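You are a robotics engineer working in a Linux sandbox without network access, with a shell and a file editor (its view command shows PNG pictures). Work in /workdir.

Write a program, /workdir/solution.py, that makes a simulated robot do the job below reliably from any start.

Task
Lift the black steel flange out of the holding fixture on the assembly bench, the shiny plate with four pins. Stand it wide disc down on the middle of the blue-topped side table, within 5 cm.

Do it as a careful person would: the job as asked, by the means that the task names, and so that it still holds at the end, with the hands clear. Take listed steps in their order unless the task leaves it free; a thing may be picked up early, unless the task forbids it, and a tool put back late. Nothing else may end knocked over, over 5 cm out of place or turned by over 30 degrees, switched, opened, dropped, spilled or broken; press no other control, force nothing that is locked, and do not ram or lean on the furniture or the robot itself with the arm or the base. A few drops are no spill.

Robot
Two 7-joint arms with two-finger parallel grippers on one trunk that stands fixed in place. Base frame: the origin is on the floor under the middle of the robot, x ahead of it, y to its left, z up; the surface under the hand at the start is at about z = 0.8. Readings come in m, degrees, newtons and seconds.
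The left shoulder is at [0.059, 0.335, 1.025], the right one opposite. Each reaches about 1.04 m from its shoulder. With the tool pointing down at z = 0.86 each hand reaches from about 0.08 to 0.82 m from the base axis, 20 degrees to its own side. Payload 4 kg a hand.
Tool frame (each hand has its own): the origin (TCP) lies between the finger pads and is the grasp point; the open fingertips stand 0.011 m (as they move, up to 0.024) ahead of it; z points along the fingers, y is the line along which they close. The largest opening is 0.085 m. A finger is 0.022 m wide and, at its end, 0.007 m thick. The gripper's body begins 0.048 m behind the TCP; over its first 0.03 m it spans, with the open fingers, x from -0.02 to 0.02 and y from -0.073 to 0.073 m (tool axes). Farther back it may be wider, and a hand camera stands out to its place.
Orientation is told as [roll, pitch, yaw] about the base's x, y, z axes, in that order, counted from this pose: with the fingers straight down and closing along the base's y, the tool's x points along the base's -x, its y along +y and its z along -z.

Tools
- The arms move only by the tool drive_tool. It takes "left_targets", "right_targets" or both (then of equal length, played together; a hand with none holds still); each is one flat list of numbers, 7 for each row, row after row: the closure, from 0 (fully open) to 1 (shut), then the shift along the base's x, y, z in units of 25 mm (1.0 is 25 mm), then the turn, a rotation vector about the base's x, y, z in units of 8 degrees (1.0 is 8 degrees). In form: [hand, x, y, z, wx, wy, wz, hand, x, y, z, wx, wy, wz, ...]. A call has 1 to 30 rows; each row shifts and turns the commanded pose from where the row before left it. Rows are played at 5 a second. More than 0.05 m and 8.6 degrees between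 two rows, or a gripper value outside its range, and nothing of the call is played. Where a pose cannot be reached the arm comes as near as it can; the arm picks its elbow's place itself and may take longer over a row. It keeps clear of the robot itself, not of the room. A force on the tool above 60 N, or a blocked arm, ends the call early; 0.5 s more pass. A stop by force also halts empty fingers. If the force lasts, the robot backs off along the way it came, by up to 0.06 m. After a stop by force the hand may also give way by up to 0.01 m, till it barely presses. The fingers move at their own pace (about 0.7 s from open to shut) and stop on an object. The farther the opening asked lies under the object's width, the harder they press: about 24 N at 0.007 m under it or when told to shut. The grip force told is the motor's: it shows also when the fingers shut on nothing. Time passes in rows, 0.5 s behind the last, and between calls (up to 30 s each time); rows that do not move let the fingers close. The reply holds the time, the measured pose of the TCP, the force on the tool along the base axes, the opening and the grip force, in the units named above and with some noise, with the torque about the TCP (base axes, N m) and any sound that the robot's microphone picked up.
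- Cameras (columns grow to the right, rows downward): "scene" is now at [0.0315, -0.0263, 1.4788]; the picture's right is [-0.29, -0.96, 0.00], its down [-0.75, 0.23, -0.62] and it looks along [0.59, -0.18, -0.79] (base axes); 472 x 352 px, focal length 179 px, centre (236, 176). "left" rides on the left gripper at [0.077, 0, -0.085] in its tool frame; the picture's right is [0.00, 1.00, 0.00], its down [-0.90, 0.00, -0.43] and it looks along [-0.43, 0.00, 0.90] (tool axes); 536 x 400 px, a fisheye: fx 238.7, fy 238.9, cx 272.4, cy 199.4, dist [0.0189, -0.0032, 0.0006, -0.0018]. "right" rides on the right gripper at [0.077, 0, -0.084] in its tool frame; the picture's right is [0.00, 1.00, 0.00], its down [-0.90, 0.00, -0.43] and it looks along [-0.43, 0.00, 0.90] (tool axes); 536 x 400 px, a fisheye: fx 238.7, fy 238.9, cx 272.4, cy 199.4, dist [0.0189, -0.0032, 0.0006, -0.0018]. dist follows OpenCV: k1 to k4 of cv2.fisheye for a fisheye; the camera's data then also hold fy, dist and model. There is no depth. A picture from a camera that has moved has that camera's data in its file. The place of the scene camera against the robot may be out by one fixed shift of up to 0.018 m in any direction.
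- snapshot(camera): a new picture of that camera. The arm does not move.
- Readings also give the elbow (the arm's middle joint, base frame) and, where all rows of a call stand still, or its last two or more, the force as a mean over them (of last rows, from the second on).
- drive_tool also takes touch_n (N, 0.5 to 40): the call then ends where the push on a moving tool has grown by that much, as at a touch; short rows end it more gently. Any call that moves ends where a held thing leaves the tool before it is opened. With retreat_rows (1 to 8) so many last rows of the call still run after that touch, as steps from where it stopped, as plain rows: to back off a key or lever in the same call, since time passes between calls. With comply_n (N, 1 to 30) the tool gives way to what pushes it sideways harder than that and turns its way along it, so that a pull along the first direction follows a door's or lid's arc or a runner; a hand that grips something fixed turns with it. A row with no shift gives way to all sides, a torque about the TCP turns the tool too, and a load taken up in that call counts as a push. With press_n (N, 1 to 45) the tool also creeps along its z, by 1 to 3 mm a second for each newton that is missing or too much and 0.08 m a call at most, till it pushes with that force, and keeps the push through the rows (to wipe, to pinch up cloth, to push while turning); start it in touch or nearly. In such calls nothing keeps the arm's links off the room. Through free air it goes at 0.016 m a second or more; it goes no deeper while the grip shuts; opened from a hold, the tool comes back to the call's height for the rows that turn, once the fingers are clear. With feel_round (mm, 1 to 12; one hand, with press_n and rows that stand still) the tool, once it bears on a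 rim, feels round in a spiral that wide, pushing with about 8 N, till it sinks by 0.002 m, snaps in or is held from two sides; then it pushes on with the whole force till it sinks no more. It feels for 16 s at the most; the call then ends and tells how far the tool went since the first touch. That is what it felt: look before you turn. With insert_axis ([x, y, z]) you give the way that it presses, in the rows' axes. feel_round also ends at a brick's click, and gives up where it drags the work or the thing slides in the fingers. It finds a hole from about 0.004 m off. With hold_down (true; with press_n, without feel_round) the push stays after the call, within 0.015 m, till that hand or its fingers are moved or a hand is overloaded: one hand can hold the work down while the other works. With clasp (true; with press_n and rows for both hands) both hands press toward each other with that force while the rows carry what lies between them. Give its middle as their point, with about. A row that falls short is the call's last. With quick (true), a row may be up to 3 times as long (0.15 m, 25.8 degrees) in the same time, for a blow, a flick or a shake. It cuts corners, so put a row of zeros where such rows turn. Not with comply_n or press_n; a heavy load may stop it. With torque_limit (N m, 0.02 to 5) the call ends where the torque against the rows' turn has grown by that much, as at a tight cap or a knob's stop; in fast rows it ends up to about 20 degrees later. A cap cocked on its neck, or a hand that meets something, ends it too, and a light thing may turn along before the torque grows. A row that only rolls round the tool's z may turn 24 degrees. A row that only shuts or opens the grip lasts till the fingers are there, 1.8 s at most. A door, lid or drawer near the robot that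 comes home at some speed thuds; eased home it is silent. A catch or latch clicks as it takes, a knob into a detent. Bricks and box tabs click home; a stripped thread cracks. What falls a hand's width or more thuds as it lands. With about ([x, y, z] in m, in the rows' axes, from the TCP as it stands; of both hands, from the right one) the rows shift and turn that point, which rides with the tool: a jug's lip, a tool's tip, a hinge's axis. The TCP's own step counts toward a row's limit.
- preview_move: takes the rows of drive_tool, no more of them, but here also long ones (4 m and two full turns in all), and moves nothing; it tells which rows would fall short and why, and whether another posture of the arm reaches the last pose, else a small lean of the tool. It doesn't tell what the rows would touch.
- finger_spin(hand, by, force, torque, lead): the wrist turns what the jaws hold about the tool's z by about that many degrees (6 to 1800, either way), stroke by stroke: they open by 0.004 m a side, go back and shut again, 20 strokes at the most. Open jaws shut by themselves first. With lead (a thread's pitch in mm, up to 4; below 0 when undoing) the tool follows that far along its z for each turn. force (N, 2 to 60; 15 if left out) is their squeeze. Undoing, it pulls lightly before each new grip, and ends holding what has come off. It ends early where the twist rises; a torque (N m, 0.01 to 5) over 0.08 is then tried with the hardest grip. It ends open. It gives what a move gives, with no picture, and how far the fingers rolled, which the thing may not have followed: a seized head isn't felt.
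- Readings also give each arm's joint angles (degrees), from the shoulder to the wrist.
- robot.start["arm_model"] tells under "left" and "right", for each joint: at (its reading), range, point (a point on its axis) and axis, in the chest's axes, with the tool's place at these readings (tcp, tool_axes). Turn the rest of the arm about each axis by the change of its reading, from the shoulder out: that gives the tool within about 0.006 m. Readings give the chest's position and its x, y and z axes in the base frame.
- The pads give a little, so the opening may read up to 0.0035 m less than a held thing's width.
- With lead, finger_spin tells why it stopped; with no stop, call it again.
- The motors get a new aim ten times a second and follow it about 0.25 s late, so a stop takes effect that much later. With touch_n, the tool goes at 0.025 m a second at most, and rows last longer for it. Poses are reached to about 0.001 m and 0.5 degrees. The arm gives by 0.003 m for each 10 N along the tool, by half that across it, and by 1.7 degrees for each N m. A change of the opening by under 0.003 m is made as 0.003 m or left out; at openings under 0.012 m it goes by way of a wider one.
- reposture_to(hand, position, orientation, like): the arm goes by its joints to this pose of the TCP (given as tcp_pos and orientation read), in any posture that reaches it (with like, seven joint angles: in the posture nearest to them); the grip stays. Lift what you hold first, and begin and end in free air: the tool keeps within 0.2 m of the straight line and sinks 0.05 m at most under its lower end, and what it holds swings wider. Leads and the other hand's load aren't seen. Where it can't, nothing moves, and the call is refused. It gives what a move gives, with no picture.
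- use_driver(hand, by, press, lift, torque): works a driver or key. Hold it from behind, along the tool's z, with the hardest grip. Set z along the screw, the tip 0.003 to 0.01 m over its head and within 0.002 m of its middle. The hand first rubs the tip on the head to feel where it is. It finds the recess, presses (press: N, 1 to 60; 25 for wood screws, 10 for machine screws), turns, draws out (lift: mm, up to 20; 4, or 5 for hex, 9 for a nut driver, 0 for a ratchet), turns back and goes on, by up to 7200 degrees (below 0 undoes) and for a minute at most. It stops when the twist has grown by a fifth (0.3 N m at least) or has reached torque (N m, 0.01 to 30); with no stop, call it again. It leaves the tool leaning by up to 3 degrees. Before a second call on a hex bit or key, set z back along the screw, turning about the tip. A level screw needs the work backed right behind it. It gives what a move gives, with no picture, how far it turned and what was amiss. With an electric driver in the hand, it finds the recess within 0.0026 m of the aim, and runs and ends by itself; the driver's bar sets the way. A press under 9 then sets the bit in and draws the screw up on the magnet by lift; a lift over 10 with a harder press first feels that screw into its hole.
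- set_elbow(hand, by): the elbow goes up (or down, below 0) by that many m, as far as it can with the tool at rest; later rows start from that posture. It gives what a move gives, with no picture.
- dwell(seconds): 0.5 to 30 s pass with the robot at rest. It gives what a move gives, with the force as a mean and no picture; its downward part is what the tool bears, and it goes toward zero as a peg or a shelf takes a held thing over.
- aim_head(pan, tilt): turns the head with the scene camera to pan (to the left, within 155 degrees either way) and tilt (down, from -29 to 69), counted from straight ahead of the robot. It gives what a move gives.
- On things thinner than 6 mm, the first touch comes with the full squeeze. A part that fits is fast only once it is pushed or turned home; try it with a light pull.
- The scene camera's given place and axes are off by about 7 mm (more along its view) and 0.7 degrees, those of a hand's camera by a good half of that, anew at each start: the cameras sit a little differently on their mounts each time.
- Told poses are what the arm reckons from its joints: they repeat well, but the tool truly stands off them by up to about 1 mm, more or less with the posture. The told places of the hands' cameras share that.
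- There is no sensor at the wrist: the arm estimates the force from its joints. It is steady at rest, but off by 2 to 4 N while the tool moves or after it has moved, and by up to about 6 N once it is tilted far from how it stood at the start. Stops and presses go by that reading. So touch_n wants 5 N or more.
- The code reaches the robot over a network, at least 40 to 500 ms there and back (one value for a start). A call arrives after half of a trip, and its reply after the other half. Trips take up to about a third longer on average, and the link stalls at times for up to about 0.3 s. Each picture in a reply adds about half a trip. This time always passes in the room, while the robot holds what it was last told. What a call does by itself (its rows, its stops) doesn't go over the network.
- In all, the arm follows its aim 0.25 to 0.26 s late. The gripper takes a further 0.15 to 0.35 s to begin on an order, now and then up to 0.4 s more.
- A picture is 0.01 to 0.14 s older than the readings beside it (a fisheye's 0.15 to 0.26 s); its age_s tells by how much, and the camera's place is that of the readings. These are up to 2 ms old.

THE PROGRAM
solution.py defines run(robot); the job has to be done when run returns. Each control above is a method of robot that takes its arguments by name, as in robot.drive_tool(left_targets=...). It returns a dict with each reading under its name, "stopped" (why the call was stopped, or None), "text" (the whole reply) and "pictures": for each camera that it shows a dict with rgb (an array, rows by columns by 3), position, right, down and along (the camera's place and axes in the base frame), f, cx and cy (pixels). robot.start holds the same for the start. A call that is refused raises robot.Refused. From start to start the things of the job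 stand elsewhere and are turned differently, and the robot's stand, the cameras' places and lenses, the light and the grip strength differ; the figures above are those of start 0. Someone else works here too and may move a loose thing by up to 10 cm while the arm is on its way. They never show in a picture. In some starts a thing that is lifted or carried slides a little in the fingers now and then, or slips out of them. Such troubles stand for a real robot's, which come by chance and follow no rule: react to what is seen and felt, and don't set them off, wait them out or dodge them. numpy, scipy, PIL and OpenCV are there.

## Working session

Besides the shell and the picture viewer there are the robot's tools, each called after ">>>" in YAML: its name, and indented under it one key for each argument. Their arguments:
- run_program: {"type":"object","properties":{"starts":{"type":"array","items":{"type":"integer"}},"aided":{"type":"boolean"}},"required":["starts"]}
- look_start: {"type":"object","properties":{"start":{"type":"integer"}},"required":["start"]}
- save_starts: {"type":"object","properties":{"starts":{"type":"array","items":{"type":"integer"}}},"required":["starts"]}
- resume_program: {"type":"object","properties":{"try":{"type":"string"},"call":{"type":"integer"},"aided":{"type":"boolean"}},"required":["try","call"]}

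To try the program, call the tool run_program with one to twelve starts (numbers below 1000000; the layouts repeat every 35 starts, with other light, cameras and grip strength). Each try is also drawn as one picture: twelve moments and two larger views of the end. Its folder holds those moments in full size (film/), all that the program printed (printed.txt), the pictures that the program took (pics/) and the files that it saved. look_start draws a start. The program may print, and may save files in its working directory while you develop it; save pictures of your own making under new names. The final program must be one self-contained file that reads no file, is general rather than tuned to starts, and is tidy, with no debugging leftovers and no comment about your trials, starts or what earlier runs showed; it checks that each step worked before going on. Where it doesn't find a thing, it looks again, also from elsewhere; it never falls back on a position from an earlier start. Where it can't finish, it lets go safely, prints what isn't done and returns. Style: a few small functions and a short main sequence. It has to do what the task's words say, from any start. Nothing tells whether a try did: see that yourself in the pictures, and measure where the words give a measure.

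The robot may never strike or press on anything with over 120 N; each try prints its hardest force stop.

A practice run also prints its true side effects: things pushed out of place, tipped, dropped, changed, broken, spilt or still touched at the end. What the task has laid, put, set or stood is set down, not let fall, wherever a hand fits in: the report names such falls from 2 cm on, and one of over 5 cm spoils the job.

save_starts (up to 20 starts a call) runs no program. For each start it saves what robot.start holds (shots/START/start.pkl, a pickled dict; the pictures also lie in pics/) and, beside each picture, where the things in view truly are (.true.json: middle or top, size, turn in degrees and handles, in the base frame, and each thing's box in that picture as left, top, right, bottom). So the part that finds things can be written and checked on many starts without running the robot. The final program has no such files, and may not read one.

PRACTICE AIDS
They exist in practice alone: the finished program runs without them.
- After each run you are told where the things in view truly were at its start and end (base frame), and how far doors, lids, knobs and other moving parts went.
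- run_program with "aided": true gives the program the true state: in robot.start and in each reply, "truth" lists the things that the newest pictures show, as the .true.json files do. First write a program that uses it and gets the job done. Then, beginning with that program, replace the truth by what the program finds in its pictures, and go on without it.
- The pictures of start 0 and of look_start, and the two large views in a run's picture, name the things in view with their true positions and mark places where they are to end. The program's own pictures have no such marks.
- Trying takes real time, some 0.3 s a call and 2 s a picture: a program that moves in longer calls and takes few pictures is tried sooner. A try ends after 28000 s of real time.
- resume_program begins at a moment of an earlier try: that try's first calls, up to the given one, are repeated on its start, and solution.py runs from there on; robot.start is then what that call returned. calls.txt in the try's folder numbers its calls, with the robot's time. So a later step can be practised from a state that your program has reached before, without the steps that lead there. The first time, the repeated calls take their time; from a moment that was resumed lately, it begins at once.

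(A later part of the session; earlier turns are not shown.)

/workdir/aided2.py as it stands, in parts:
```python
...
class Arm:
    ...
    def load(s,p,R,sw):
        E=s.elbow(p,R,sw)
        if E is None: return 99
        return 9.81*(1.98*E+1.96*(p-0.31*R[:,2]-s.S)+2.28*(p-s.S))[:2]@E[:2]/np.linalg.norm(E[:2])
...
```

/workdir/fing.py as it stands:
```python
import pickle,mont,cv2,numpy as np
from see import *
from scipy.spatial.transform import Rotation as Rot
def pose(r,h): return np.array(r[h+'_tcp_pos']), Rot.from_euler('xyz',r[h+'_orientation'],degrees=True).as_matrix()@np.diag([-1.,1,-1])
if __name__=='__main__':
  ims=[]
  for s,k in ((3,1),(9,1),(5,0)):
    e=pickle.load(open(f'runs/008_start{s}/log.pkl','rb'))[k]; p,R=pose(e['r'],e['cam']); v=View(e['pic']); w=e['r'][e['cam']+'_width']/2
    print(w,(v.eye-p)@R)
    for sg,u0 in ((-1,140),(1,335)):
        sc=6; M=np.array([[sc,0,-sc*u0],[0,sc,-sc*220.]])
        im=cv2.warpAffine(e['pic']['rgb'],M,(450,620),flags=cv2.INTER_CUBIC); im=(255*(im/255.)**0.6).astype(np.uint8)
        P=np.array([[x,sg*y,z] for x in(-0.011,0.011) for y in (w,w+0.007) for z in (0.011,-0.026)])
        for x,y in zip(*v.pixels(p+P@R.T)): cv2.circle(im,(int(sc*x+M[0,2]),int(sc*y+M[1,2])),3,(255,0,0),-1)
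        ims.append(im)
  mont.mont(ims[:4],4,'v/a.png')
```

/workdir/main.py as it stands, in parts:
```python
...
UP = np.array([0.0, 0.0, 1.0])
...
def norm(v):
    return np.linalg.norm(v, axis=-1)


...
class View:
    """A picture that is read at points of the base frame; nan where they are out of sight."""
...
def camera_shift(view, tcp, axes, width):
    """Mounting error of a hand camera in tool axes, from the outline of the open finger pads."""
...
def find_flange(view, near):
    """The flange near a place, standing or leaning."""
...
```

```bash
cd /workdir; cut -c1-250 runs/009_start3/log.txt | grep -v -E "^(camera_shift|best_fit)"
```

```text
  repos l t7.8 n0 [0.5002, 0.4128, 1.1953] F[1.1, 1.0, -0.9] w0.0853 g0.0 e[0.11, 0.35, 1.44] j[-18, 8, -8, 72, 1, 84, 0]   T[0.79, 0.3, 0.902] 0
  repos r t15.9 n0 [0.5075, -0.405, 1.1951] F[-0.7, -0.7, 2.1] w0.0853 g0.2 e[0.12, -0.35, 1.44] j[-12, 9, -3, 71, 1, 85, -1]   T[0.79, 0.3, 0.902] 0
  snap 0 scene T[0.79, 0.3, 0.902] 0
find_table 0.1s Table([0.655, -0.3695, 0.8], [[0.9998, 0.0175, 0.0], [-0.0175, 0.9998, 0.0]], [0.3359, 0.2903])
  drive r t18.3 n3 [0.5669, -0.3636, 1.2002] F[-1.1, -1.1, -0.9] w0.0853 g0.0 e[0.15, -0.35, 1.43] j[-8, 13, -6, 67, 2, 81, -1]   T[0.79, 0.3, 0.902] 0
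  snap 1 right T[0.79, 0.3, 0.902] 0
find_table 0.1s Table([0.6625, -0.37, 0.8], [[0.0, 1.0, 0.0], [-1.0, 0.0, 0.0]], [0.285, 0.3325])
  drive r t20.8 n3 [0.5094, -0.4043, 1.1955] F[0.4, -0.7, -2.1] w0.0853 g0.0 e[0.13, -0.35, 1.44] j[-12, 9, -3, 71, 0, 85, -1]   T[0.79, 0.3, 0.902] 0
  snap 2 scene T[0.79, 0.3, 0.902] 0
  drive l t23.1 n6 [0.6363, 0.2824, 1.1099] F[-1.5, 0.1, -0.3] w0.0853 g0.0 e[0.2, 0.34, 1.42] j[-2, 19, -9, 76, 5, 60, -3]   T[0.79, 0.3, 0.902] 0
  snap 3 left T[0.79, 0.3, 0.902] 0
find_flange 0.3s Flange([0.789, 0.3005, 0.8705], [0.0, 0.0, 1.0])
find_posts 1.1s [[0.8749, 0.3712, 0.8705], [0.735, 0.3699, 0.8705], [0.7363, 0.2299, 0.8705], [0.8763, 0.2312, 0.8705]]
  snap 4 scene T[0.79, 0.3, 0.902] 0
find_brush 0.0s 6 [[0.74, 0.04], [0.82, 0.04]]
find_brush 0.1s 9 [[0.78, 0.04], [0.8, 0.02], [0.82, 0.02]]
plan_grasp 0.5s Grasp(-2.668, 25.000, 0.043, 70.000)
  drive l t27.3 n5 [0.7888, 0.3003, 1.0007] F[-0.5, 1.2, -1.0] w0.0664 g0.0 e[0.35, 0.34, 1.33] j[-1, 44, -7, 56, 6, 56, -2]   T[0.79, 0.3, 0.902] 0
  set_e l t30.7 n0 [0.7886, 0.3009, 0.9995] F[-0.9, 2.0, -1.6] w0.0664 g0.3 e[0.39, 0.48, 1.23] j[-22, 61, -78, 55, 72, 76, -30]   T[0.79, 0.3, 0.902] 0
  snap 5 left T[0.79, 0.3, 0.902] 0
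find_flange 0.3s Flange([0.7896, 0.3, 0.8698], [0.0, 0.0, 1.0])
  drive l t35.7 n19 [0.7897, 0.3, 0.9114] F[-2.7, 1.3, -1.2] w0.0664 g0.0 e[0.41, 0.5, 1.2] j[-24, 66, -75, 64, 77, 67, -37]   T[0.79, 0.3, 0.902] 0
  drive l t37.5 n1 [0.7896, 0.2998, 0.9116] F[-2.9, 0.8, -0.5] w0.0481 g27.9 e[0.41, 0.5, 1.2] j[-24, 66, -75, 64, 77, 67, -37]   T[0.79, 0.3, 0.902] 0
plan_route 0.1s [[0.79, 0.3, 1.0], [0.71, 0.29, 1.0], [0.64, 0.25, 1.0], [0.59, 0.2, 0.94], [0.55, 0.13, 0.9], [0.52, 0.06, 0.9], [0.49, -0.02, 0.9], [0.48, -0.1, 0.9], [0.46, -0.18, 0.89]]
  drive l t40.0 n5 [0.7919, 0.3013, 0.931] F[0.6, 1.8, -14.5] w0.0481 g28.0 e[0.4, 0.49, 1.21] j[-24, 65, -75, 62, 75, 69, -35]   T[0.792, 0.301, 0.922] 0
  drive l t41.5 n14 [0.7913, 0.2998, 0.9738] F[0.4, 2.1, -0.8] w0.0371 g0.6 e[0.4, 0.48, 1.22] j[-22, 63, -78, 58, 74, 73, -32] stopped in row 6 (left hand): the held thing left the tool; the commanded pose i  T[0.793, 0.294, 0.902] 0
carry 0.1s False
  drive l t43.2 n1 [0.7914, 0.299, 0.9715] F[0.4, 2.3, -0.8] w0.0 g22.5 e[0.4, 0.48, 1.22] j[-22, 63, -77, 58, 74, 72, -33]   T[0.793, 0.294, 0.902] 0
  drive l t44.8 n1 [0.7913, 0.2991, 0.9716] F[0.5, 2.1, -0.9] w0.0667 g0.0 e[0.4, 0.48, 1.22] j[-22, 63, -77, 58, 74, 72, -33]   T[0.793, 0.294, 0.902] 0
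  drive l t46.3 n4 [0.791, 0.2993, 1.0514] F[0.4, 0.2, -0.8] w0.0667 g0.1 e[0.39, 0.46, 1.25] j[-19, 59, -79, 47, 71, 81, -26]   T[0.793, 0.294, 0.902] 0
let_go 0.0s False
  drive l t48.2 n6 [0.6473, 0.3065, 1.1105] F[1.0, 0.3, -0.2] w0.0847 g0.1 e[0.29, 0.52, 1.33] j[-37, 45, -90, 74, 62, 81, -38]   T[0.793, 0.294, 0.902] 0
  snap 6 left T[0.793, 0.294, 0.902] 0
find_flange 0.3s Flange([0.7909, 0.2957, 0.8688], [0.0, 0.0, 1.0])
  snap 7 scene T[0.793, 0.294, 0.902] 0
find_brush 0.0s 6 [[0.74, 0.04], [0.82, 0.04]]
find_brush 0.1s 9 [[0.78, 0.04], [0.8, 0.02], [0.82, 0.02]]
plan_grasp 0.6s Grasp(1.963, 25.000, 0.043, 70.000)
  drive l t51.6 n5 [0.7915, 0.2949, 0.9986] F[-0.7, 0.5, 0.0] w0.0667 g0.0 e[0.4, 0.46, 1.24] j[-19, 61, -76, 53, 73, 77, -35]   T[0.793, 0.294, 0.902] 0
  snap 8 left T[0.793, 0.294, 0.902] 0
find_flange 0.3s Flange([0.7922, 0.2953, 0.8694], [0.0, 0.0, 1.0])
  drive l t56.5 n18 [0.792, 0.2955, 0.9125] F[-1.1, 1.3, 0.8] w0.0667 g0.1 e[0.41, 0.48, 1.2] j[-22, 66, -73, 63, 77, 68, -42]   T[0.793, 0.294, 0.902] 0
  drive l t58.5 n1 [0.7919, 0.2948, 0.9128] F[-2.0, -0.3, 0.7] w0.0481 g28.0 e[0.41, 0.48, 1.2] j[-22, 66, -73, 63, 77, 68, -42]   T[0.793, 0.295, 0.902] 0
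plan_route 0.1s [[0.79, 0.3, 1.0], [0.71, 0.29, 1.0], [0.64, 0.25, 1.0], [0.59, 0.2, 0.94], [0.55, 0.13, 0.9], [0.52, 0.06, 0.9], [0.49, -0.02, 0.9], [0.48, -0.1, 0.9], [0.46, -0.18, 0.89]]
  drive l t61.0 n5 [0.792, 0.2989, 0.9304] F[-0.3, 1.6, -13.1] w0.0481 g27.9 e[0.41, 0.48, 1.21] j[-22, 64, -73, 61, 76, 69, -40]   T[0.793, 0.299, 0.92] 0
  drive l t64.5 n14 [0.7927, 0.2992, 1.0411] F[0.6, 0.2, -12.7] w0.0481 g27.5 e[0.4, 0.45, 1.25] j[-18, 59, -78, 47, 72, 81, -31]   T[0.794, 0.299, 1.03] 0
  drive l t69.5 n18 [0.5386, 0.1095, 0.9465] F[1.5, 1.5, -12.1] w0.0481 g27.9 e[0.35, 0.46, 1.3] j[-22, 50, -84, 105, 74, 62, -61]   T[0.539, 0.109, 0.936] 0
  drive l t73.8 n18 [0.4601, -0.2158, 0.8748] F[-1.9, 2.1, -12.6] w0.0481 g27.8 e[0.42, 0.2, 1.21] j[22, 65, -74, 80, 81, 62, -48]   T[0.461, -0.216, 0.86] 0
carry 0.1s True
  drive l t77.3 n19 [0.4598, -0.2156, 0.8479] F[-1.4, 0.3, -9.0] w0.0481 g26.6 e[0.42, 0.2, 1.19] j[22, 68, -73, 82, 85, 60, -50] stopped in row 14 (left hand): the force on the tool changed by as much as was a  T[0.46, -0.216, 0.832] 0
  drive l t79.0 n1 [0.4601, -0.2158, 0.8483] F[-1.4, 1.9, -1.3] w0.0664 g0.0 e[0.42, 0.2, 1.19] j[22, 68, -73, 82, 84, 60, -50]   T[0.461, -0.217, 0.832] 0
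  drive l t80.8 n5 [0.4596, -0.2156, 0.928] F[-1.3, 1.0, -4.0] w0.0664 g0.1 e[0.41, 0.2, 1.23] j[22, 62, -77, 77, 77, 66, -44]   T[0.461, -0.217, 0.832] 0
let_go 0.0s True
  drive l t85.4 n19 [0.5004, 0.414, 1.1947] F[-2.0, 3.7, -2.0] w0.0853 g0.1 e[0.18, 0.55, 1.36] j[-58, 37, -104, 71, 50, 102, -37]   T[0.461, -0.217, 0.832] 0
  drive r t87.5 n7 [0.4011, -0.2311, 1.0387] F[0.5, -1.2, 0.4] w0.0853 g0.2 e[0.04, -0.34, 1.44] j[0, -2, -16, 112, -1, 55, 1]   T[0.461, -0.217, 0.832] 0
  snap 9 right T[0.461, -0.217, 0.832] 0
find_flange 0.6s Flange([0.4603, -0.2155, 0.8041], [0.0, 0.0, 1.0])
plan_grasp 0.0s Grasp(15.683, 13.000, 0.043, 10.000)
  drive r t89.8 n3 [0.4606, -0.2164, 0.9346] F[-0.5, -1.8, -1.1] w0.0664 g0.1 e[0.17, -0.33, 1.43] j[3, 15, -15, 114, 7, 38, -7]   T[0.414, -0.189, 0.832] 0
  snap 10 right T[0.408, -0.186, 0.833] 0
find_flange 0.3s Flange([0.4253, -0.1945, 0.7993], [0.0, 0.0, 1.0])
plan_grasp 0.0s Grasp(20.106, 13.000, 0.043, 10.000)
  drive r t91.3 n1 [0.4257, -0.1939, 0.9287] F[0.8, -1.7, -0.9] w0.0661 g0.1 e[0.15, -0.33, 1.44] j[6, 12, -17, 119, 7, 36, -7]   T[0.381, -0.17, 0.832] 0
  snap 11 right T[0.381, -0.17, 0.832] 0
find_flange 0.7s Flange([0.3799, -0.1699, 0.7992], [0.0, 0.0, 1.0])
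plan_grasp 0.0s Grasp(26.423, 13.000, 0.043, 10.000)
  drive r t93.3 n2 [0.3797, -0.1702, 0.9298] F[0.4, -1.9, -0.1] w0.0664 g0.1 e[0.12, -0.33, 1.44] j[8, 8, -20, 124, 6, 35, -6]   T[0.381, -0.17, 0.832] 0
  snap 12 right T[0.381, -0.17, 0.832] 0
find_flange 0.3s Flange([0.3803, -0.1687, 0.7993], [0.0, 0.0, 1.0])
  drive r t98.3 n19 [0.3806, -0.1688, 0.8421] F[1.3, -0.6, -0.7] w0.0664 g0.1 e[0.2, -0.29, 1.42] j[16, 20, -12, 132, 16, 16, -16]   T[0.381, -0.17, 0.832] 0
  drive r t100.3 n1 [0.3802, -0.1694, 0.8419] F[0.3, -1.8, -0.7] w0.0476 g27.9 e[0.2, -0.29, 1.42] j[17, 20, -12, 132, 16, 16, -16]   T[0.38, -0.17, 0.832] 0
plan_route 0.1s [[0.38, -0.17, 0.9], [0.44, -0.21, 0.87], [0.51, -0.26, 0.83], [0.57, -0.3, 0.83], [0.63, -0.34, 0.83]]
  drive r t102.1 n5 [0.3797, -0.169, 0.8604] F[-1.0, -1.7, -14.0] w0.0476 g27.6 e[0.18, -0.31, 1.43] j[14, 18, -15, 131, 14, 20, -14]   T[0.38, -0.169, 0.851] 0
  drive r t104.9 n11 [0.3799, -0.1692, 0.9451] F[0.2, -1.0, -14.5] w0.0476 g27.7 e[0.11, -0.33, 1.44] j[8, 7, -20, 122, 4, 38, -4]   T[0.38, -0.169, 0.935] 0
  drive r t108.2 n20 [0.5665, -0.2966, 0.8743] F[0.4, -0.6, 0.1] w0.0 g12.8 e[0.27, -0.35, 1.39] j[-3, 30, -10, 103, 10, 34, -8] stopped in row 13 (right hand): the held thing left the tool; the commanded pose  T[0.52, -0.269, 0.832] 0
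carry 0.1s False
  drive r t109.1 n1 [0.5663, -0.2968, 0.8744] F[0.0, 0.1, -0.1] w0.0 g22.6 e[0.27, -0.35, 1.39] j[-3, 30, -10, 103, 10, 34, -9]   T[0.52, -0.269, 0.832] 0
  drive r t110.6 n1 [0.5662, -0.2967, 0.8743] F[-0.1, 0.0, -0.1] w0.0664 g0.1 e[0.27, -0.35, 1.39] j[-3, 30, -10, 103, 10, 34, -9]   T[0.52, -0.269, 0.832] 0
  drive r t112.0 n4 [0.5667, -0.2963, 0.9544] F[-0.8, -0.3, -2.5] w0.0664 g0.1 e[0.23, -0.35, 1.41] j[-4, 24, -11, 96, 7, 48, -6]   T[0.52, -0.269, 0.832] 0
let_go 0.0s False
  drive r t113.7 n4 [0.5057, -0.3002, 1.0396] F[0.3, -1.9, -1.1] w0.0853 g0.1 e[0.13, -0.34, 1.44] j[-7, 10, -12, 99, 3, 56, -3]   T[0.52, -0.269, 0.832] 0
  snap 13 right T[0.52, -0.269, 0.832] 0
find_flange 0.6s Flange([0.5214, -0.2687, 0.8067], [0.0, 0.0, 1.0])
plan_grasp 0.0s Grasp(7.217, 13.000, 0.043, 10.000)
  drive r t116.8 n3 [0.5211, -0.2681, 0.9373] F[-2.2, -3.0, -1.2] w0.0664 g0.0 e[0.2, -0.34, 1.42] j[-2, 20, -12, 106, 8, 42, -8]   T[0.52, -0.269, 0.832] 0
  snap 14 right T[0.52, -0.269, 0.832] 0
find_flange 0.3s Flange([0.5196, -0.2692, 0.7996], [0.0, 0.0, 1.0])
  drive r t122.0 n20 [0.5192, -0.2694, 0.8427] F[-0.1, -1.1, 0.2] w0.0664 g0.0 e[0.26, -0.33, 1.39] j[1, 29, -9, 114, 11, 25, -10]   T[0.52, -0.269, 0.832] 0
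  drive r t124.0 n1 [0.5191, -0.2693, 0.843] F[-0.5, -0.2, 1.6] w0.0481 g27.7 e[0.26, -0.33, 1.39] j[1, 29, -9, 114, 11, 25, -10]   T[0.52, -0.269, 0.833] 0
plan_route 0.1s [[0.52, -0.27, 0.83], [0.58, -0.31, 0.83], [0.65, -0.36, 0.83]]
  drive r t125.7 n5 [0.5195, -0.27, 0.86] F[0.6, -0.3, -12.8] w0.0481 g27.7 e[0.25, -0.34, 1.4] j[0, 27, -10, 112, 10, 28, -9]   T[0.52, -0.27, 0.849] 0
  drive r t126.8 n2 [0.519, -0.2701, 0.8747] F[-0.3, -1.1, -14.7] w0.0481 g27.9 e[0.24, -0.34, 1.4] j[-1, 26, -11, 111, 9, 31, -9]   T[0.519, -0.27, 0.864] 0
  drive r t128.5 n11 [0.5914, -0.3204, 0.8757] F[-0.5, -0.3, -1.6] w0.0139 g1.9 e[0.29, -0.35, 1.38] j[-5, 33, -8, 98, 8, 37, -7] stopped in row 6 (right hand): the held thing left the tool; the commanded pose   T[0.547, -0.293, 0.832] 0
carry 0.1s False
  drive r t129.4 n1 [0.5914, -0.3206, 0.8756] F[-2.3, -1.6, -1.5] w0.0 g20.8 e[0.29, -0.35, 1.38] j[-5, 33, -8, 98, 8, 37, -7]   T[0.547, -0.293, 0.832] 0
  drive r t131.1 n1 [0.5914, -0.3205, 0.8755] F[-2.3, -1.6, -1.5] w0.0667 g0.0 e[0.29, -0.35, 1.38] j[-5, 33, -8, 98, 8, 37, -7]   T[0.547, -0.293, 0.832] 0
  drive r t133.5 n5 [0.5913, -0.3195, 0.9551] F[-0.1, 0.1, -0.2] w0.0667 g0.0 e[0.25, -0.35, 1.4] j[-5, 27, -9, 91, 6, 50, -5]   T[0.547, -0.293, 0.832] 0
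let_go 0.0s False
  drive r t135.1 n4 [0.5231, -0.3207, 1.0403] F[0.2, -1.6, 0.2] w0.0853 g0.0 e[0.14, -0.35, 1.44] j[-8, 11, -10, 98, 3, 55, -3]   T[0.547, -0.293, 0.832] 0
  snap 15 right T[0.547, -0.293, 0.832] 0
find_flange 0.6s Flange([0.5472, -0.2921, 0.8066], [0.0, 0.0, 1.0])
plan_grasp 0.0s Grasp(4.089, 13.000, 0.043, 10.000)
  drive r t138.1 n3 [0.548, -0.2923, 0.9371] F[-1.1, -1.4, -1.9] w0.0664 g0.1 e[0.22, -0.35, 1.41] j[-4, 23, -10, 101, 6, 43, -5]   T[0.547, -0.293, 0.832] 0
  snap 16 right T[0.547, -0.293, 0.832] 0
find_flange 0.2s Flange([0.5461, -0.2925, 0.8005], [0.0, 0.0, 1.0])
  drive r t143.3 n20 [0.5459, -0.2926, 0.8432] F[-0.4, -1.4, 0.1] w0.0664 g0.0 e[0.28, -0.34, 1.38] j[-1, 31, -7, 109, 9, 28, -8]   T[0.547, -0.293, 0.832] 0
  drive r t145.3 n1 [0.5457, -0.2925, 0.8434] F[-0.9, -0.3, 0.5] w0.0481 g28.1 e[0.28, -0.34, 1.38] j[-1, 31, -7, 109, 9, 28, -8]   T[0.546, -0.293, 0.832] 0
plan_route 0.1s [[0.55, -0.29, 0.83], [0.61, -0.34, 0.83]]
  drive r t147.0 n5 [0.547, -0.292, 0.8643] F[-1.4, -2.2, 3.5] w0.0481 g28.0 e[0.26, -0.34, 1.39] j[-1, 29, -8, 108, 8, 31, -8]   T[0.544, -0.293, 0.832] 0
carry 0.1s False
  drive r t147.9 n1 [0.5469, -0.292, 0.8642] F[-0.7, -2.0, 4.2] w0.0481 g27.7 e[0.26, -0.34, 1.39] j[-1, 29, -8, 108, 8, 31, -8]   T[0.543, -0.293, 0.832] 0
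  drive r t149.6 n14 [0.5471, -0.2918, 0.8598] F[1.7, -1.2, 0.6] w0.0481 g27.3 e[0.27, -0.34, 1.39] j[-2, 30, -8, 108, 8, 30, -8] stopped in row 5 (right hand): the force on the tool changed by as much as was a  T[0.543, -0.292, 0.832] 0
  drive r t151.0 n1 [0.5459, -0.2926, 0.861] F[-1.5, -1.5, -3.4] w0.0667 g0.1 e[0.26, -0.34, 1.39] j[-1, 29, -8, 108, 8, 30, -8]   T[0.542, -0.293, 0.832] 0
  drive r t152.6 n4 [0.546, -0.2924, 0.941] F[0.1, -2.8, -1.4] w0.0667 g0.0 e[0.22, -0.34, 1.42] j[-3, 22, -10, 102, 6, 43, -6]   T[0.542, -0.293, 0.832] 0
let_go 0.0s True
  drive r t154.3 n5 [0.486, -0.2963, 1.0393] F[2.0, -1.3, -1.7] w0.0853 g0.2 e[0.11, -0.34, 1.44] j[-5, 8, -11, 102, 3, 56, -3]   T[0.542, -0.293, 0.832] 0
  snap 17 right T[0.542, -0.293, 0.832] 0
find_flange 0.6s Flange([0.5419, -0.2915, 0.8064], [0.0, 0.0, 1.0])
plan_grasp 0.0s Grasp(4.200, 13.000, 0.043, 10.000)
  drive r t156.5 n3 [0.5425, -0.2916, 0.9372] F[-0.8, -0.7, -0.6] w0.0664 g0.0 e[0.22, -0.34, 1.41] j[-3, 22, -9, 102, 6, 43, -5]   T[0.542, -0.293, 0.832] 0
  snap 18 right T[0.542, -0.293, 0.832] 0
find_flange 0.3s Flange([0.5427, -0.2925, 0.8003], [0.0, 0.0, 1.0])
  drive r t161.7 n20 [0.5422, -0.2926, 0.8431] F[0.2, -1.1, 1.0] w0.0664 g0.0 e[0.28, -0.34, 1.39] j[-1, 31, -7, 110, 8, 27, -7]   T[0.542, -0.293, 0.832] 0
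  drive r t163.7 n1 [0.5421, -0.2926, 0.8431] F[-0.1, 0.0, 1.5] w0.0481 g27.1 e[0.28, -0.34, 1.39] j[-1, 31, -7, 110, 8, 27, -7]   T[0.542, -0.293, 0.832] 0
plan_route 0.0s [[0.54, -0.29, 0.83], [0.6, -0.33, 0.83], [0.66, -0.37, 0.83]]
  drive r t165.4 n5 [0.5419, -0.2927, 0.8603] F[-0.4, -1.9, -13.0] w0.0481 g28.2 e[0.26, -0.34, 1.39] j[-1, 29, -8, 109, 8, 30, -7]   T[0.542, -0.293, 0.85] 0
  drive r t166.7 n2 [0.5423, -0.2923, 0.8742] F[-0.8, -1.5, -14.0] w0.0481 g27.9 e[0.25, -0.34, 1.4] j[-2, 28, -8, 108, 7, 32, -6]   T[0.542, -0.293, 0.864] 0
  drive r t170.1 n10 [0.6616, -0.3698, 0.8742] F[-1.1, -1.0, -13.2] w0.0481 g27.9 e[0.33, -0.37, 1.35] j[-7, 40, -5, 83, 5, 44, -4]   T[0.662, -0.37, 0.864] 1
carry 0.1s True
  drive r t173.7 n19 [0.6619, -0.3694, 0.8432] F[-1.1, -2.1, -9.3] w0.0476 g27.5 e[0.34, -0.37, 1.34] j[-6, 43, -4, 85, 5, 40, -5] stopped in row 15 (right hand): the force on the tool changed by as much as was   T[0.662, -0.37, 0.833] 0
  drive r t175.8 n1 [0.6623, -0.3694, 0.8407] F[1.3, -1.2, -0.6] w0.0664 g0.1 e[0.34, -0.37, 1.33] j[-6, 43, -4, 85, 5, 39, -5]   T[0.663, -0.37, 0.832] 0
  drive r t177.2 n4 [0.6619, -0.3695, 0.9215] F[-0.4, -1.8, -0.4] w0.0664 g0.1 e[0.31, -0.37, 1.36] j[-7, 37, -5, 79, 5, 51, -4]   T[0.663, -0.37, 0.832] 0
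let_go 0.0s True
  drive r t179.7 n5 [0.5737, -0.3631, 1.0397] F[-0.6, -1.3, -0.9] w0.0853 g0.1 e[0.17, -0.35, 1.43] j[-9, 15, -6, 93, 2, 51, -2]   T[0.663, -0.37, 0.832] 0
  snap 19 right T[0.663, -0.37, 0.832] 0
find_flange 0.2s Flange([0.6611, -0.3693, 0.8064], [0.0, 0.0, 1.0])
  drive r t182.0 n5 [0.5074, -0.4045, 1.1951] F[-0.9, -0.2, 0.0] w0.0853 g0.0 e[0.12, -0.35, 1.44] j[-12, 9, -3, 71, 1, 85, -1]   T[0.663, -0.37, 0.832] 0
```

```bash
cd /workdir; cut -c1-250 runs/009_start10/log.txt | grep -v -E "^(camera_shift|best_fit)" | sed -n 8,200p; for d in runs/009_*; do grep -B1 -h -E "^(find_flange|find_posts|camera_shift)" $d/log.txt | grep -v '^--' | paste - - | awk '{printf "%s:%s ", substr($4,1,7), substr($3,3)}'; echo; done
```

```text
  drive r t22.0 n4 [0.5008, -0.4117, 1.1939] F[-1.8, 1.3, 2.1] w0.0853 g0.0 e[0.11, -0.35, 1.44] j[-14, 8, -3, 73, 0, 84, 1]   T[0.84, 0.25, 0.902] 0
  snap 2 scene T[0.84, 0.25, 0.902] 0
  drive l t25.2 n6 [0.661, 0.28, 1.1109] F[-0.8, -1.1, -0.9] w0.0853 g0.1 e[0.22, 0.34, 1.41] j[-2, 22, -10, 72, 5, 60, -3]   T[0.84, 0.25, 0.902] 0
  snap 3 left T[0.84, 0.25, 0.902] 0
find_flange 0.3s Flange([0.8394, 0.2495, 0.8705], [0.0, 0.0, 1.0])
find_posts 1.2s [[0.9261, 0.3208, 0.8705], [0.7861, 0.3206, 0.8705], [0.7863, 0.1806, 0.8705], [0.9263, 0.1808, 0.8705]]
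  snap 4 scene T[0.84, 0.25, 0.902] 0
find_brush 0.1s 13 [[1.04, -0.02], [1.08, -0.02], [1.12, -0.02], [1.16, -0.0]]
find_brush 0.1s 0 []
plan_grasp 0.5s Grasp(-11.288, 40.000, 0.043, 70.000)
  drive l t30.9 n5 [0.8394, 0.2488, 1.0003] F[0.0, 1.7, 0.7] w0.0663 g0.0 e[0.35, 0.34, 1.33] j[-2, 44, -11, 64, 5, 33, 4]   T[0.84, 0.25, 0.902] 0
  set_e l t34.7 n0 [0.8395, 0.2491, 1.0006] F[-0.4, 0.5, 0.2] w0.0663 g0.1 e[0.4, 0.49, 1.21] j[-23, 64, -80, 63, 83, 58, -32]   T[0.84, 0.25, 0.902] 0
  snap 5 left T[0.84, 0.25, 0.902] 0
find_flange 0.3s Flange([0.8403, 0.2502, 0.8706], [0.0, 0.0, 1.0])
  drive l t40.4 n18 [0.8408, 0.2505, 0.9129] F[0.4, 0.3, 0.0] w0.0663 g0.0 e[0.41, 0.5, 1.18] j[-24, 70, -75, 70, 91, 51, -40]   T[0.84, 0.25, 0.902] 0
  drive l t42.5 n1 [0.8403, 0.25, 0.913] F[-0.3, -1.4, 0.5] w0.0469 g39.6 e[0.41, 0.5, 1.18] j[-24, 70, -75, 70, 90, 51, -40]   T[0.84, 0.25, 0.902] 0
plan_route 0.0s [[0.84, 0.25, 1.0], [0.76, 0.24, 1.0], [0.69, 0.2, 1.0], [0.64, 0.15, 0.94], [0.59, 0.08, 0.9], [0.56, 0.01, 0.9], [0.54, -0.07, 0.9], [0.52, -0.15, 0.9], [0.51, -0.23, 0.89]]
  drive l t45.4 n5 [0.8426, 0.2508, 0.9397] F[2.2, 1.6, 0.4] w0.0462 g40.2 e[0.41, 0.5, 1.19] j[-24, 68, -76, 68, 88, 52, -39]   T[0.84, 0.251, 0.902] 0
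carry 0.1s False
  drive l t46.4 n1 [0.8425, 0.2508, 0.9396] F[0.1, 1.2, 2.1] w0.0462 g39.4 e[0.41, 0.49, 1.19] j[-24, 68, -76, 68, 88, 52, -39]   T[0.84, 0.251, 0.902] 0
  drive l t48.3 n19 [0.8418, 0.2505, 0.9394] F[-0.5, 0.2, -7.2] w0.0462 g39.2 e[0.41, 0.5, 1.19] j[-24, 68, -77, 69, 89, 53, -39] stopped in row 6 (left hand): the force on the tool changed by as much as was as  T[0.839, 0.251, 0.902] 0
  drive l t50.1 n1 [0.8418, 0.2506, 0.9399] F[0.1, 0.5, -1.1] w0.0666 g0.0 e[0.41, 0.5, 1.19] j[-24, 68, -76, 68, 89, 53, -39]   T[0.839, 0.251, 0.902] 0
  drive l t52.0 n5 [0.8418, 0.2492, 1.0185] F[-0.9, 0.3, -1.4] w0.0666 g0.2 e[0.4, 0.48, 1.22] j[-22, 63, -81, 61, 82, 60, -31]   T[0.839, 0.251, 0.902] 0
let_go 0.0s True
  drive l t54.3 n7 [0.6626, 0.2696, 1.1112] F[0.9, 0.7, 1.2] w0.0847 g0.1 e[0.31, 0.5, 1.31] j[-32, 47, -90, 70, 64, 83, -37]   T[0.839, 0.251, 0.902] 0
  snap 6 left T[0.839, 0.251, 0.902] 0
find_flange 0.3s Flange([0.838, 0.2508, 0.8702], [0.0, 0.0, 1.0])
  snap 7 scene T[0.839, 0.251, 0.902] 0
find_brush 0.1s 13 [[1.04, -0.02], [1.08, -0.02], [1.12, -0.02], [1.16, -0.0]]
find_brush 0.1s 0 []
plan_grasp 0.4s Grasp(-6.202, 40.000, 0.043, 70.000)
  drive l t57.6 n5 [0.838, 0.2502, 0.9995] F[-0.9, 0.6, 0.6] w0.0666 g0.0 e[0.4, 0.47, 1.22] j[-21, 63, -78, 63, 85, 60, -40]   T[0.839, 0.251, 0.902] 0
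  snap 8 left T[0.839, 0.251, 0.902] 0
find_flange 0.3s Flange([0.8394, 0.2521, 0.8699], [0.0, 0.0, 1.0])
  drive l t62.6 n18 [0.8403, 0.2522, 0.9171] F[1.7, -0.4, 5.9] w0.0673 g1.0 e[0.41, 0.48, 1.19] j[-22, 68, -72, 70, 92, 52, -48]   T[0.839, 0.251, 0.902] 0
  drive l t64.7 n1 [0.8398, 0.2508, 0.9181] F[1.1, -0.6, 4.9] w0.0469 g39.0 e[0.41, 0.49, 1.19] j[-22, 68, -73, 70, 91, 52, -47]   T[0.839, 0.251, 0.902] 0
plan_route 0.0s [[0.84, 0.25, 1.0], [0.76, 0.24, 1.0], [0.69, 0.2, 1.0], [0.64, 0.15, 0.94], [0.59, 0.08, 0.9], [0.56, 0.01, 0.9], [0.54, -0.07, 0.9], [0.52, -0.15, 0.9], [0.51, -0.23, 0.89]]
  drive l t67.4 n6 [0.8425, 0.2523, 0.9273] F[-0.9, -0.1, -14.0] w0.0469 g38.4 e[0.41, 0.48, 1.19] j[-22, 67, -74, 69, 91, 53, -47]   T[0.842, 0.252, 0.911] 1
  drive l t71.0 n14 [0.8428, 0.2518, 1.0358] F[0.6, 0.3, -13.2] w0.0469 g38.2 e[0.4, 0.47, 1.23] j[-20, 62, -80, 59, 83, 63, -36]   T[0.843, 0.252, 1.02] 0
  drive l t75.3 n18 [0.5844, 0.0642, 0.9425] F[0.4, 1.3, -12.6] w0.0462 g37.2 e[0.37, 0.45, 1.28] j[-20, 54, -81, 111, 99, 53, -76]   T[0.583, 0.065, 0.921] 18
  drive l t80.5 n18 [0.505, -0.2638, 0.8712] F[1.1, -0.6, -12.1] w0.0462 g36.8 e[0.43, 0.2, 1.18] j[20, 69, -72, 83, 102, 50, -62]   T[0.504, -0.263, 0.85] 18
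carry 0.1s True
  drive l t83.5 n19 [0.504, -0.2634, 0.8529] F[0.4, 0.3, -7.1] w0.0462 g37.3 e[0.43, 0.2, 1.17] j[21, 70, -70, 84, 105, 49, -64] stopped in row 11 (left hand): the force on the tool changed by as much as was a  T[0.503, -0.263, 0.832] 0
  drive l t86.1 n1 [0.5041, -0.2631, 0.8505] F[-0.3, -1.5, 0.0] w0.066 g0.0 e[0.43, 0.2, 1.17] j[21, 70, -70, 84, 104, 48, -64]   T[0.504, -0.263, 0.832] 0
  drive l t87.8 n5 [0.5061, -0.2639, 0.9308] F[0.1, 0.1, -0.9] w0.066 g0.1 e[0.42, 0.21, 1.21] j[20, 64, -75, 80, 94, 53, -55]   T[0.504, -0.263, 0.832] 0
let_go 0.0s True
  drive l t92.5 n20 [0.5019, 0.4128, 1.1951] F[-1.3, -2.1, 0.4] w0.0853 g0.0 e[0.18, 0.55, 1.36] j[-58, 38, -105, 71, 50, 102, -38]   T[0.504, -0.263, 0.832] 0
  drive r t94.6 n6 [0.4476, -0.273, 1.0405] F[0.4, 0.8, 2.2] w0.0853 g0.0 e[0.08, -0.34, 1.44] j[-4, 3, -12, 107, 1, 56, 0]   T[0.504, -0.263, 0.832] 0
  snap 9 right T[0.504, -0.263, 0.832] 0
find_flange 0.3s Flange([0.5029, -0.2634, 0.7993], [0.0, 0.0, 1.0])
plan_grasp 0.0s Grasp(9.089, 13.000, 0.043, 10.000)
  drive r t97.5 n3 [0.5022, -0.2641, 0.9302] F[-0.7, 2.0, 0.4] w0.0663 g0.0 e[0.19, -0.34, 1.42] j[-1, 18, -11, 110, 6, 39, -5]   T[0.504, -0.263, 0.832] 0
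  snap 10 right T[0.504, -0.263, 0.832] 0
find_flange 0.3s Flange([0.5028, -0.2632, 0.7987], [0.0, 0.0, 1.0])
  drive r t102.7 n19 [0.5027, -0.2634, 0.8409] F[0.5, 2.9, 2.2] w0.0663 g0.1 e[0.26, -0.33, 1.4] j[2, 28, -8, 117, 9, 23, -8]   T[0.504, -0.263, 0.832] 0
  drive r t104.8 n1 [0.5028, -0.263, 0.8411] F[0.1, 2.3, 1.1] w0.0469 g39.0 e[0.26, -0.33, 1.4] j[2, 28, -8, 117, 9, 23, -8]   T[0.504, -0.263, 0.832] 0
plan_route 0.0s [[0.5, -0.26, 0.83], [0.57, -0.31, 0.83], [0.63, -0.36, 0.83], [0.69, -0.41, 0.83]]
  drive r t106.6 n5 [0.5024, -0.2631, 0.8592] F[-0.9, 1.0, -10.6] w0.0462 g37.6 e[0.24, -0.33, 1.4] j[2, 26, -9, 115, 9, 26, -7]   T[0.503, -0.263, 0.85] 0
  drive r t107.8 n2 [0.5031, -0.2627, 0.8757] F[0.5, 0.8, -12.9] w0.0462 g37.5 e[0.23, -0.33, 1.41] j[1, 24, -10, 114, 8, 30, -7]   T[0.504, -0.263, 0.867] 0
  drive r t110.9 n15 [0.6761, -0.3952, 0.8764] F[-0.1, 2.6, 0.1] w0.0099 g1.7 e[0.34, -0.38, 1.34] j[-9, 42, -5, 79, 4, 46, -2] stopped in row 12 (right hand): the held thing left the tool; the commanded pose  T[0.628, -0.359, 0.832] 0
carry 0.1s False
  drive r t111.8 n1 [0.6761, -0.3952, 0.8764] F[0.2, 1.0, -0.7] w0.0 g28.5 e[0.34, -0.38, 1.34] j[-9, 42, -5, 79, 4, 46, -2]   T[0.628, -0.359, 0.832] 0
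  drive r t113.6 n1 [0.6761, -0.3952, 0.8763] F[0.2, 1.0, -0.6] w0.0666 g0.0 e[0.34, -0.38, 1.34] j[-9, 42, -5, 79, 4, 46, -2]   T[0.628, -0.359, 0.832] 0
  drive r t115.1 n4 [0.676, -0.3951, 0.9563] F[-0.3, 3.5, 1.2] w0.0666 g0.1 e[0.31, -0.38, 1.36] j[-9, 37, -5, 72, 4, 58, -2]   T[0.628, -0.359, 0.832] 0
let_go 0.0s False
  drive r t116.8 n5 [0.5795, -0.3856, 1.0398] F[0.1, 0.2, -0.2] w0.0847 g0.1 e[0.17, -0.36, 1.43] j[-11, 16, -6, 93, 2, 50, -1]   T[0.628, -0.359, 0.832] 0
  snap 11 right T[0.628, -0.359, 0.832] 0
find_flange 0.3s Flange([0.6269, -0.3588, 0.8003], [0.0, 0.0, 1.0])
plan_grasp 0.0s Grasp(-2.425, 13.000, 0.043, 10.000)
  drive r t119.1 n3 [0.6274, -0.3594, 0.9297] F[-1.9, 1.5, 0.3] w0.0666 g0.0 e[0.28, -0.36, 1.38] j[-7, 32, -6, 86, 4, 49, -3]   T[0.628, -0.359, 0.832] 0
  snap 12 right T[0.628, -0.359, 0.832] 0
find_flange 0.3s Flange([0.6269, -0.3584, 0.8004], [0.0, 0.0, 1.0])
  drive r t124.1 n18 [0.6271, -0.3583, 0.8443] F[0.4, 1.8, 1.9] w0.0666 g0.1 e[0.32, -0.36, 1.35] j[-6, 39, -5, 92, 5, 36, -4]   T[0.628, -0.359, 0.832] 0
  drive r t125.9 n1 [0.6268, -0.3586, 0.8443] F[0.1, 2.0, 2.0] w0.0462 g39.4 e[0.32, -0.36, 1.35] j[-6, 39, -5, 92, 5, 36, -4]   T[0.628, -0.359, 0.832] 0
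plan_route 0.1s [[0.63, -0.36, 0.83], [0.68, -0.4, 0.83]]
  drive r t128.5 n5 [0.6269, -0.3586, 0.8614] F[0.8, 0.5, -10.2] w0.0462 g39.9 e[0.31, -0.36, 1.36] j[-6, 37, -5, 92, 5, 39, -3]   T[0.628, -0.359, 0.85] 0
  drive r t129.7 n2 [0.6266, -0.3582, 0.8748] F[2.2, -0.9, -12.3] w0.0462 g40.1 e[0.31, -0.36, 1.37] j[-6, 36, -5, 91, 5, 41, -3]   T[0.628, -0.359, 0.863] 0
  drive r t132.8 n8 [0.7102, -0.4192, 0.8748] F[-1.1, 1.1, -11.9] w0.0462 g39.8 e[0.36, -0.39, 1.32] j[-10, 46, -4, 70, 4, 51, -2]   T[0.711, -0.42, 0.863] 0
carry 0.1s True
  drive r t136.7 n19 [0.7104, -0.4201, 0.8443] F[0.2, 0.7, -5.1] w0.0462 g40.0 e[0.37, -0.39, 1.3] j[-10, 48, -3, 72, 4, 46, -2] stopped in row 15 (right hand): the force on the tool changed by as much as was   T[0.712, -0.42, 0.833] 0
  drive r t138.8 n1 [0.7104, -0.421, 0.8416] F[-0.9, 1.9, -0.8] w0.066 g0.0 e[0.37, -0.39, 1.3] j[-10, 49, -3, 72, 4, 46, -2]   T[0.712, -0.42, 0.832] 0
  drive r t140.4 n4 [0.7103, -0.4207, 0.9214] F[0.2, 0.4, 0.5] w0.066 g0.1 e[0.35, -0.38, 1.33] j[-10, 44, -4, 66, 3, 57, -1]   T[0.712, -0.42, 0.832] 0
let_go 0.0s True
  drive r t142.6 n6 [0.6038, -0.406, 1.0406] F[0.7, 0.9, 1.5] w0.0853 g0.2 e[0.19, -0.36, 1.42] j[-12, 18, -5, 90, 2, 49, -1]   T[0.712, -0.42, 0.832] 0
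  snap 13 right T[0.712, -0.42, 0.832] 0
find_flange 0.3s Flange([0.7116, -0.4203, 0.8025], [0.0, 0.0, 1.0])
  drive r t146.1 n6 [0.5011, -0.4135, 1.1939] F[0.1, 0.5, 0.3] w0.0853 g0.1 e[0.11, -0.35, 1.44] j[-14, 8, -3, 73, 0, 84, 1]   T[0.712, -0.42, 0.832] 0
camera_:0.70 camera_:0.71 find_fl:0.62 find_po:0.42 find_fl:0.67 camera_:0.46 find_fl:0.56 find_fl:0.60 camera_:0.70 find_fl:0.56 
camera_:0.71 camera_:0.72 find_fl:0.62 find_po:0.41 find_fl:0.63 camera_:0.72 find_fl:0.62 find_fl:0.64 camera_:0.48 find_fl:0.64 find_fl:0.65 camera_:0.71 find_fl:0.64 find_fl:0.64 camera_:0.71 find_fl:0.63 
camera_:0.59 camera_:0.71 find_fl:0.58 find_po:0.40 find_fl:0.60 camera_:0.48 find_fl:0.58 find_fl:0.61 camera_:0.48 find_fl:0.59 find_fl:0.61 camera_:0.71 find_fl:0.58 
camera_:0.70 camera_:0.70 find_fl:0.61 find_po:0.43 find_fl:0.57 camera_:0.70 find_fl:0.62 find_fl:0.59 camera_:0.49 find_fl:0.49 find_fl:0.56 find_fl:0.46 find_fl:0.56 camera_:0.61 find_fl:0.48 find_fl:0.55 camera_:0.67 find_fl:0.47 find_fl:0.55 camera_:0.58 find_fl:0.49 find_fl:0.55 camera_:0.70 find_fl:0.53 
camera_:0.68 camera_:0.62 find_fl:0.62 find_po:0.43 find_fl:0.65 camera_:0.47 find_fl:0.61 find_fl:0.62 camera_:0.48 find_fl:0.61 find_fl:0.61 camera_:0.72 find_fl:0.61 
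camera_:0.71 camera_:0.73 find_fl:0.56 find_po:0.34 find_fl:0.58 camera_:0.49 find_fl:0.57 find_fl:0.61 camera_:0.71 find_fl:0.58 
camera_:0.61 camera_:0.72 find_fl:0.59 find_po:0.43 find_fl:0.65 camera_:0.45 find_fl:0.56 find_fl:0.60 camera_:0.69 find_fl:0.57 
camera_:0.68 camera_:0.70 find_fl:0.64 find_po:0.39 find_fl:0.64 camera_:0.49 find_fl:0.61 find_fl:0.63 camera_:0.71 find_fl:0.59 
```

```bash
cd /workdir; cat > ev6.py <<'E'
import pickle,glob,sys,time
import main
from main import *
from fing import pose
np.set_printoptions(precision=1,suppress=True,linewidth=170)
Q=[]; bf=main.best_fit
def spy(*a,**k):
    r=bf(*a,**k); Q.append(r); return r
main.best_fit=spy
E={k:[] for k in('last','best','mean')}; F=[]
for d in sorted(glob.glob('runs/009_*')):
    L=pickle.load(open(d+'/log.pkl','rb')); S={'left':[],'right':[]}
    for i,e in enumerate(L):
        h=e['cam']
        if h=='scene': continue
        tcp,R=pose(e['r'],h); f=np.array(e['truth']['dark drive flange']['centre'])-UP*0.032
        if e['r'][h+'_width']>0.08:
            camera_shift(View(e['pic']),tcp,R,e['r'][h+'_width']); S[h].append(Q[-1])
            if i>1 and len(F)<40:
                for off in ([0,0.26,0],[0,-0.26,0]):
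                    find_flange(View(e['pic']),f+off); F.append(Q[-1][1])
        else:
            for k,s in(('last',S[h][-1][0]),('best',max(S[h],key=lambda x:x[1])[0]),('mean',np.mean([x[0] for x in S[h]],0))):
                g=find_flange(View(e['pic'],R@s),f)
                if norm(g.foot-f)<0.012: E[k].append(g.foot-f)
    print(d,*[f'{h} '+' '.join(f'{x[0]*1000}{x[1]:.2f}' for x in S[h][:4]) for h in S],sep='\n  ')
for k in E:
    e=np.array(E[k])*1000; print(k,len(e),e.mean(0),e.std(0),abs(e).max(0))
print(np.sort(np.round(F,2)).tolist())
E
python ev6.py
```

```text
runs/009_start0
  left [-0.4 -1.3 -8.7]0.71
  right [-3.6 -0.4  4.9]0.70 [-4.  -0.6  5.5]0.46 [-3.6 -0.4  4.5]0.70
runs/009_start10
  left [ 3.  -0.5 -5. ]0.72 [ 2.9 -0.3 -5.2]0.72
  right [-0.3 -0.5 -3. ]0.71 [-1.1 -0.5 -1.3]0.48 [-1.3 -1.1 -2.2]0.71 [ 0.5 -1.  -3.4]0.71
runs/009_start26
  left [ 0.1 -0.3 -2. ]0.71
  right [-1.5 -0.4  5.9]0.59 [-1.4  0.1  7.3]0.48 [-1.3  0.5  7.6]0.48 [-1.4 -0.2  6.1]0.71
runs/009_start3
  left [ 0.2 -0.8 -2.1]0.70 [-0.1 -1.2 -1.6]0.70
  right [-3.6  2.   2. ]0.70 [-3.3  2.3  2.9]0.49 [-3.6  2.8  2.1]0.61 [-3.7  2.5  1.2]0.67
runs/009_start5
  left [-1.5  2.   2.4]0.68 [-2.1  1.8  2.9]0.47 [-2.3  1.4  2.8]0.48 [-1.   1.9  1.1]0.72
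  right [-5.5 -0.4  6.9]0.62
runs/009_start7
  left [-8.8  1.9  7.2]0.73
  right [-1.3  2.   3.7]0.71 [-2.2  2.   5.6]0.49 [-1.4  1.8  3.4]0.71
runs/009_start8
  left [-4.7 -1.   3. ]0.72
  right [ 0.3 -4.5  3.8]0.61 [ 0.4 -4.4  4.5]0.45 [ 1.  -4.5  3.3]0.69
runs/009_start9
  left [ 2.2 -2.1 -7.3]0.68 [ 1.4 -2.1 -6.1]0.49 [ 2.5 -1.5 -8. ]0.71
  right [-0.2 -1.9 -3.7]0.70
last 25 [-0.4  0.4 -0.4] [0.6 0.5 0.7] [1.5 1.3 1.3]
best 25 [-0.4  0.5  0.1] [0.7 0.5 0.7] [1.8 1.3 1.5]
mean 25 [-0.4  0.4 -0.1] [0.6 0.5 0.6] [1.6 1.2 1.2]
[0.11999999731779099, 0.12999999523162842, 0.14000000059604645, 0.14000000059604645, 0.14000000059604645, 0.14000000059604645, 0.15000000596046448, 0.15000000596046448, 0.15000000596046448, 0.1599999964237213, 0.1599999964237213, 0.1599999964237213, 0.17000000178813934, 0.17000000178813934, 0.17000000178813934, 0.17000000178813934, 0.18000000715255737, 0.18000000715255737, 0.1899999976158142, 0.1899999976158142, 0.1899999976158142, 0.1899999976158142, 0.1899999976158142, 0.1899999976158142, 0.20000000298023224, 0.20000000298023224, 0.20000000298023224, 0.20000000298023224, 0.20000000298023224, 0.20999999344348907, 0.20999999344348907, 0.20999999344348907, 0.20999999344348907, 0.2199999988079071, 0.2199999988079071, 0.2199999988079071, 0.23999999463558197, 0.25, 0.25, 0.25999999046325684]
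```

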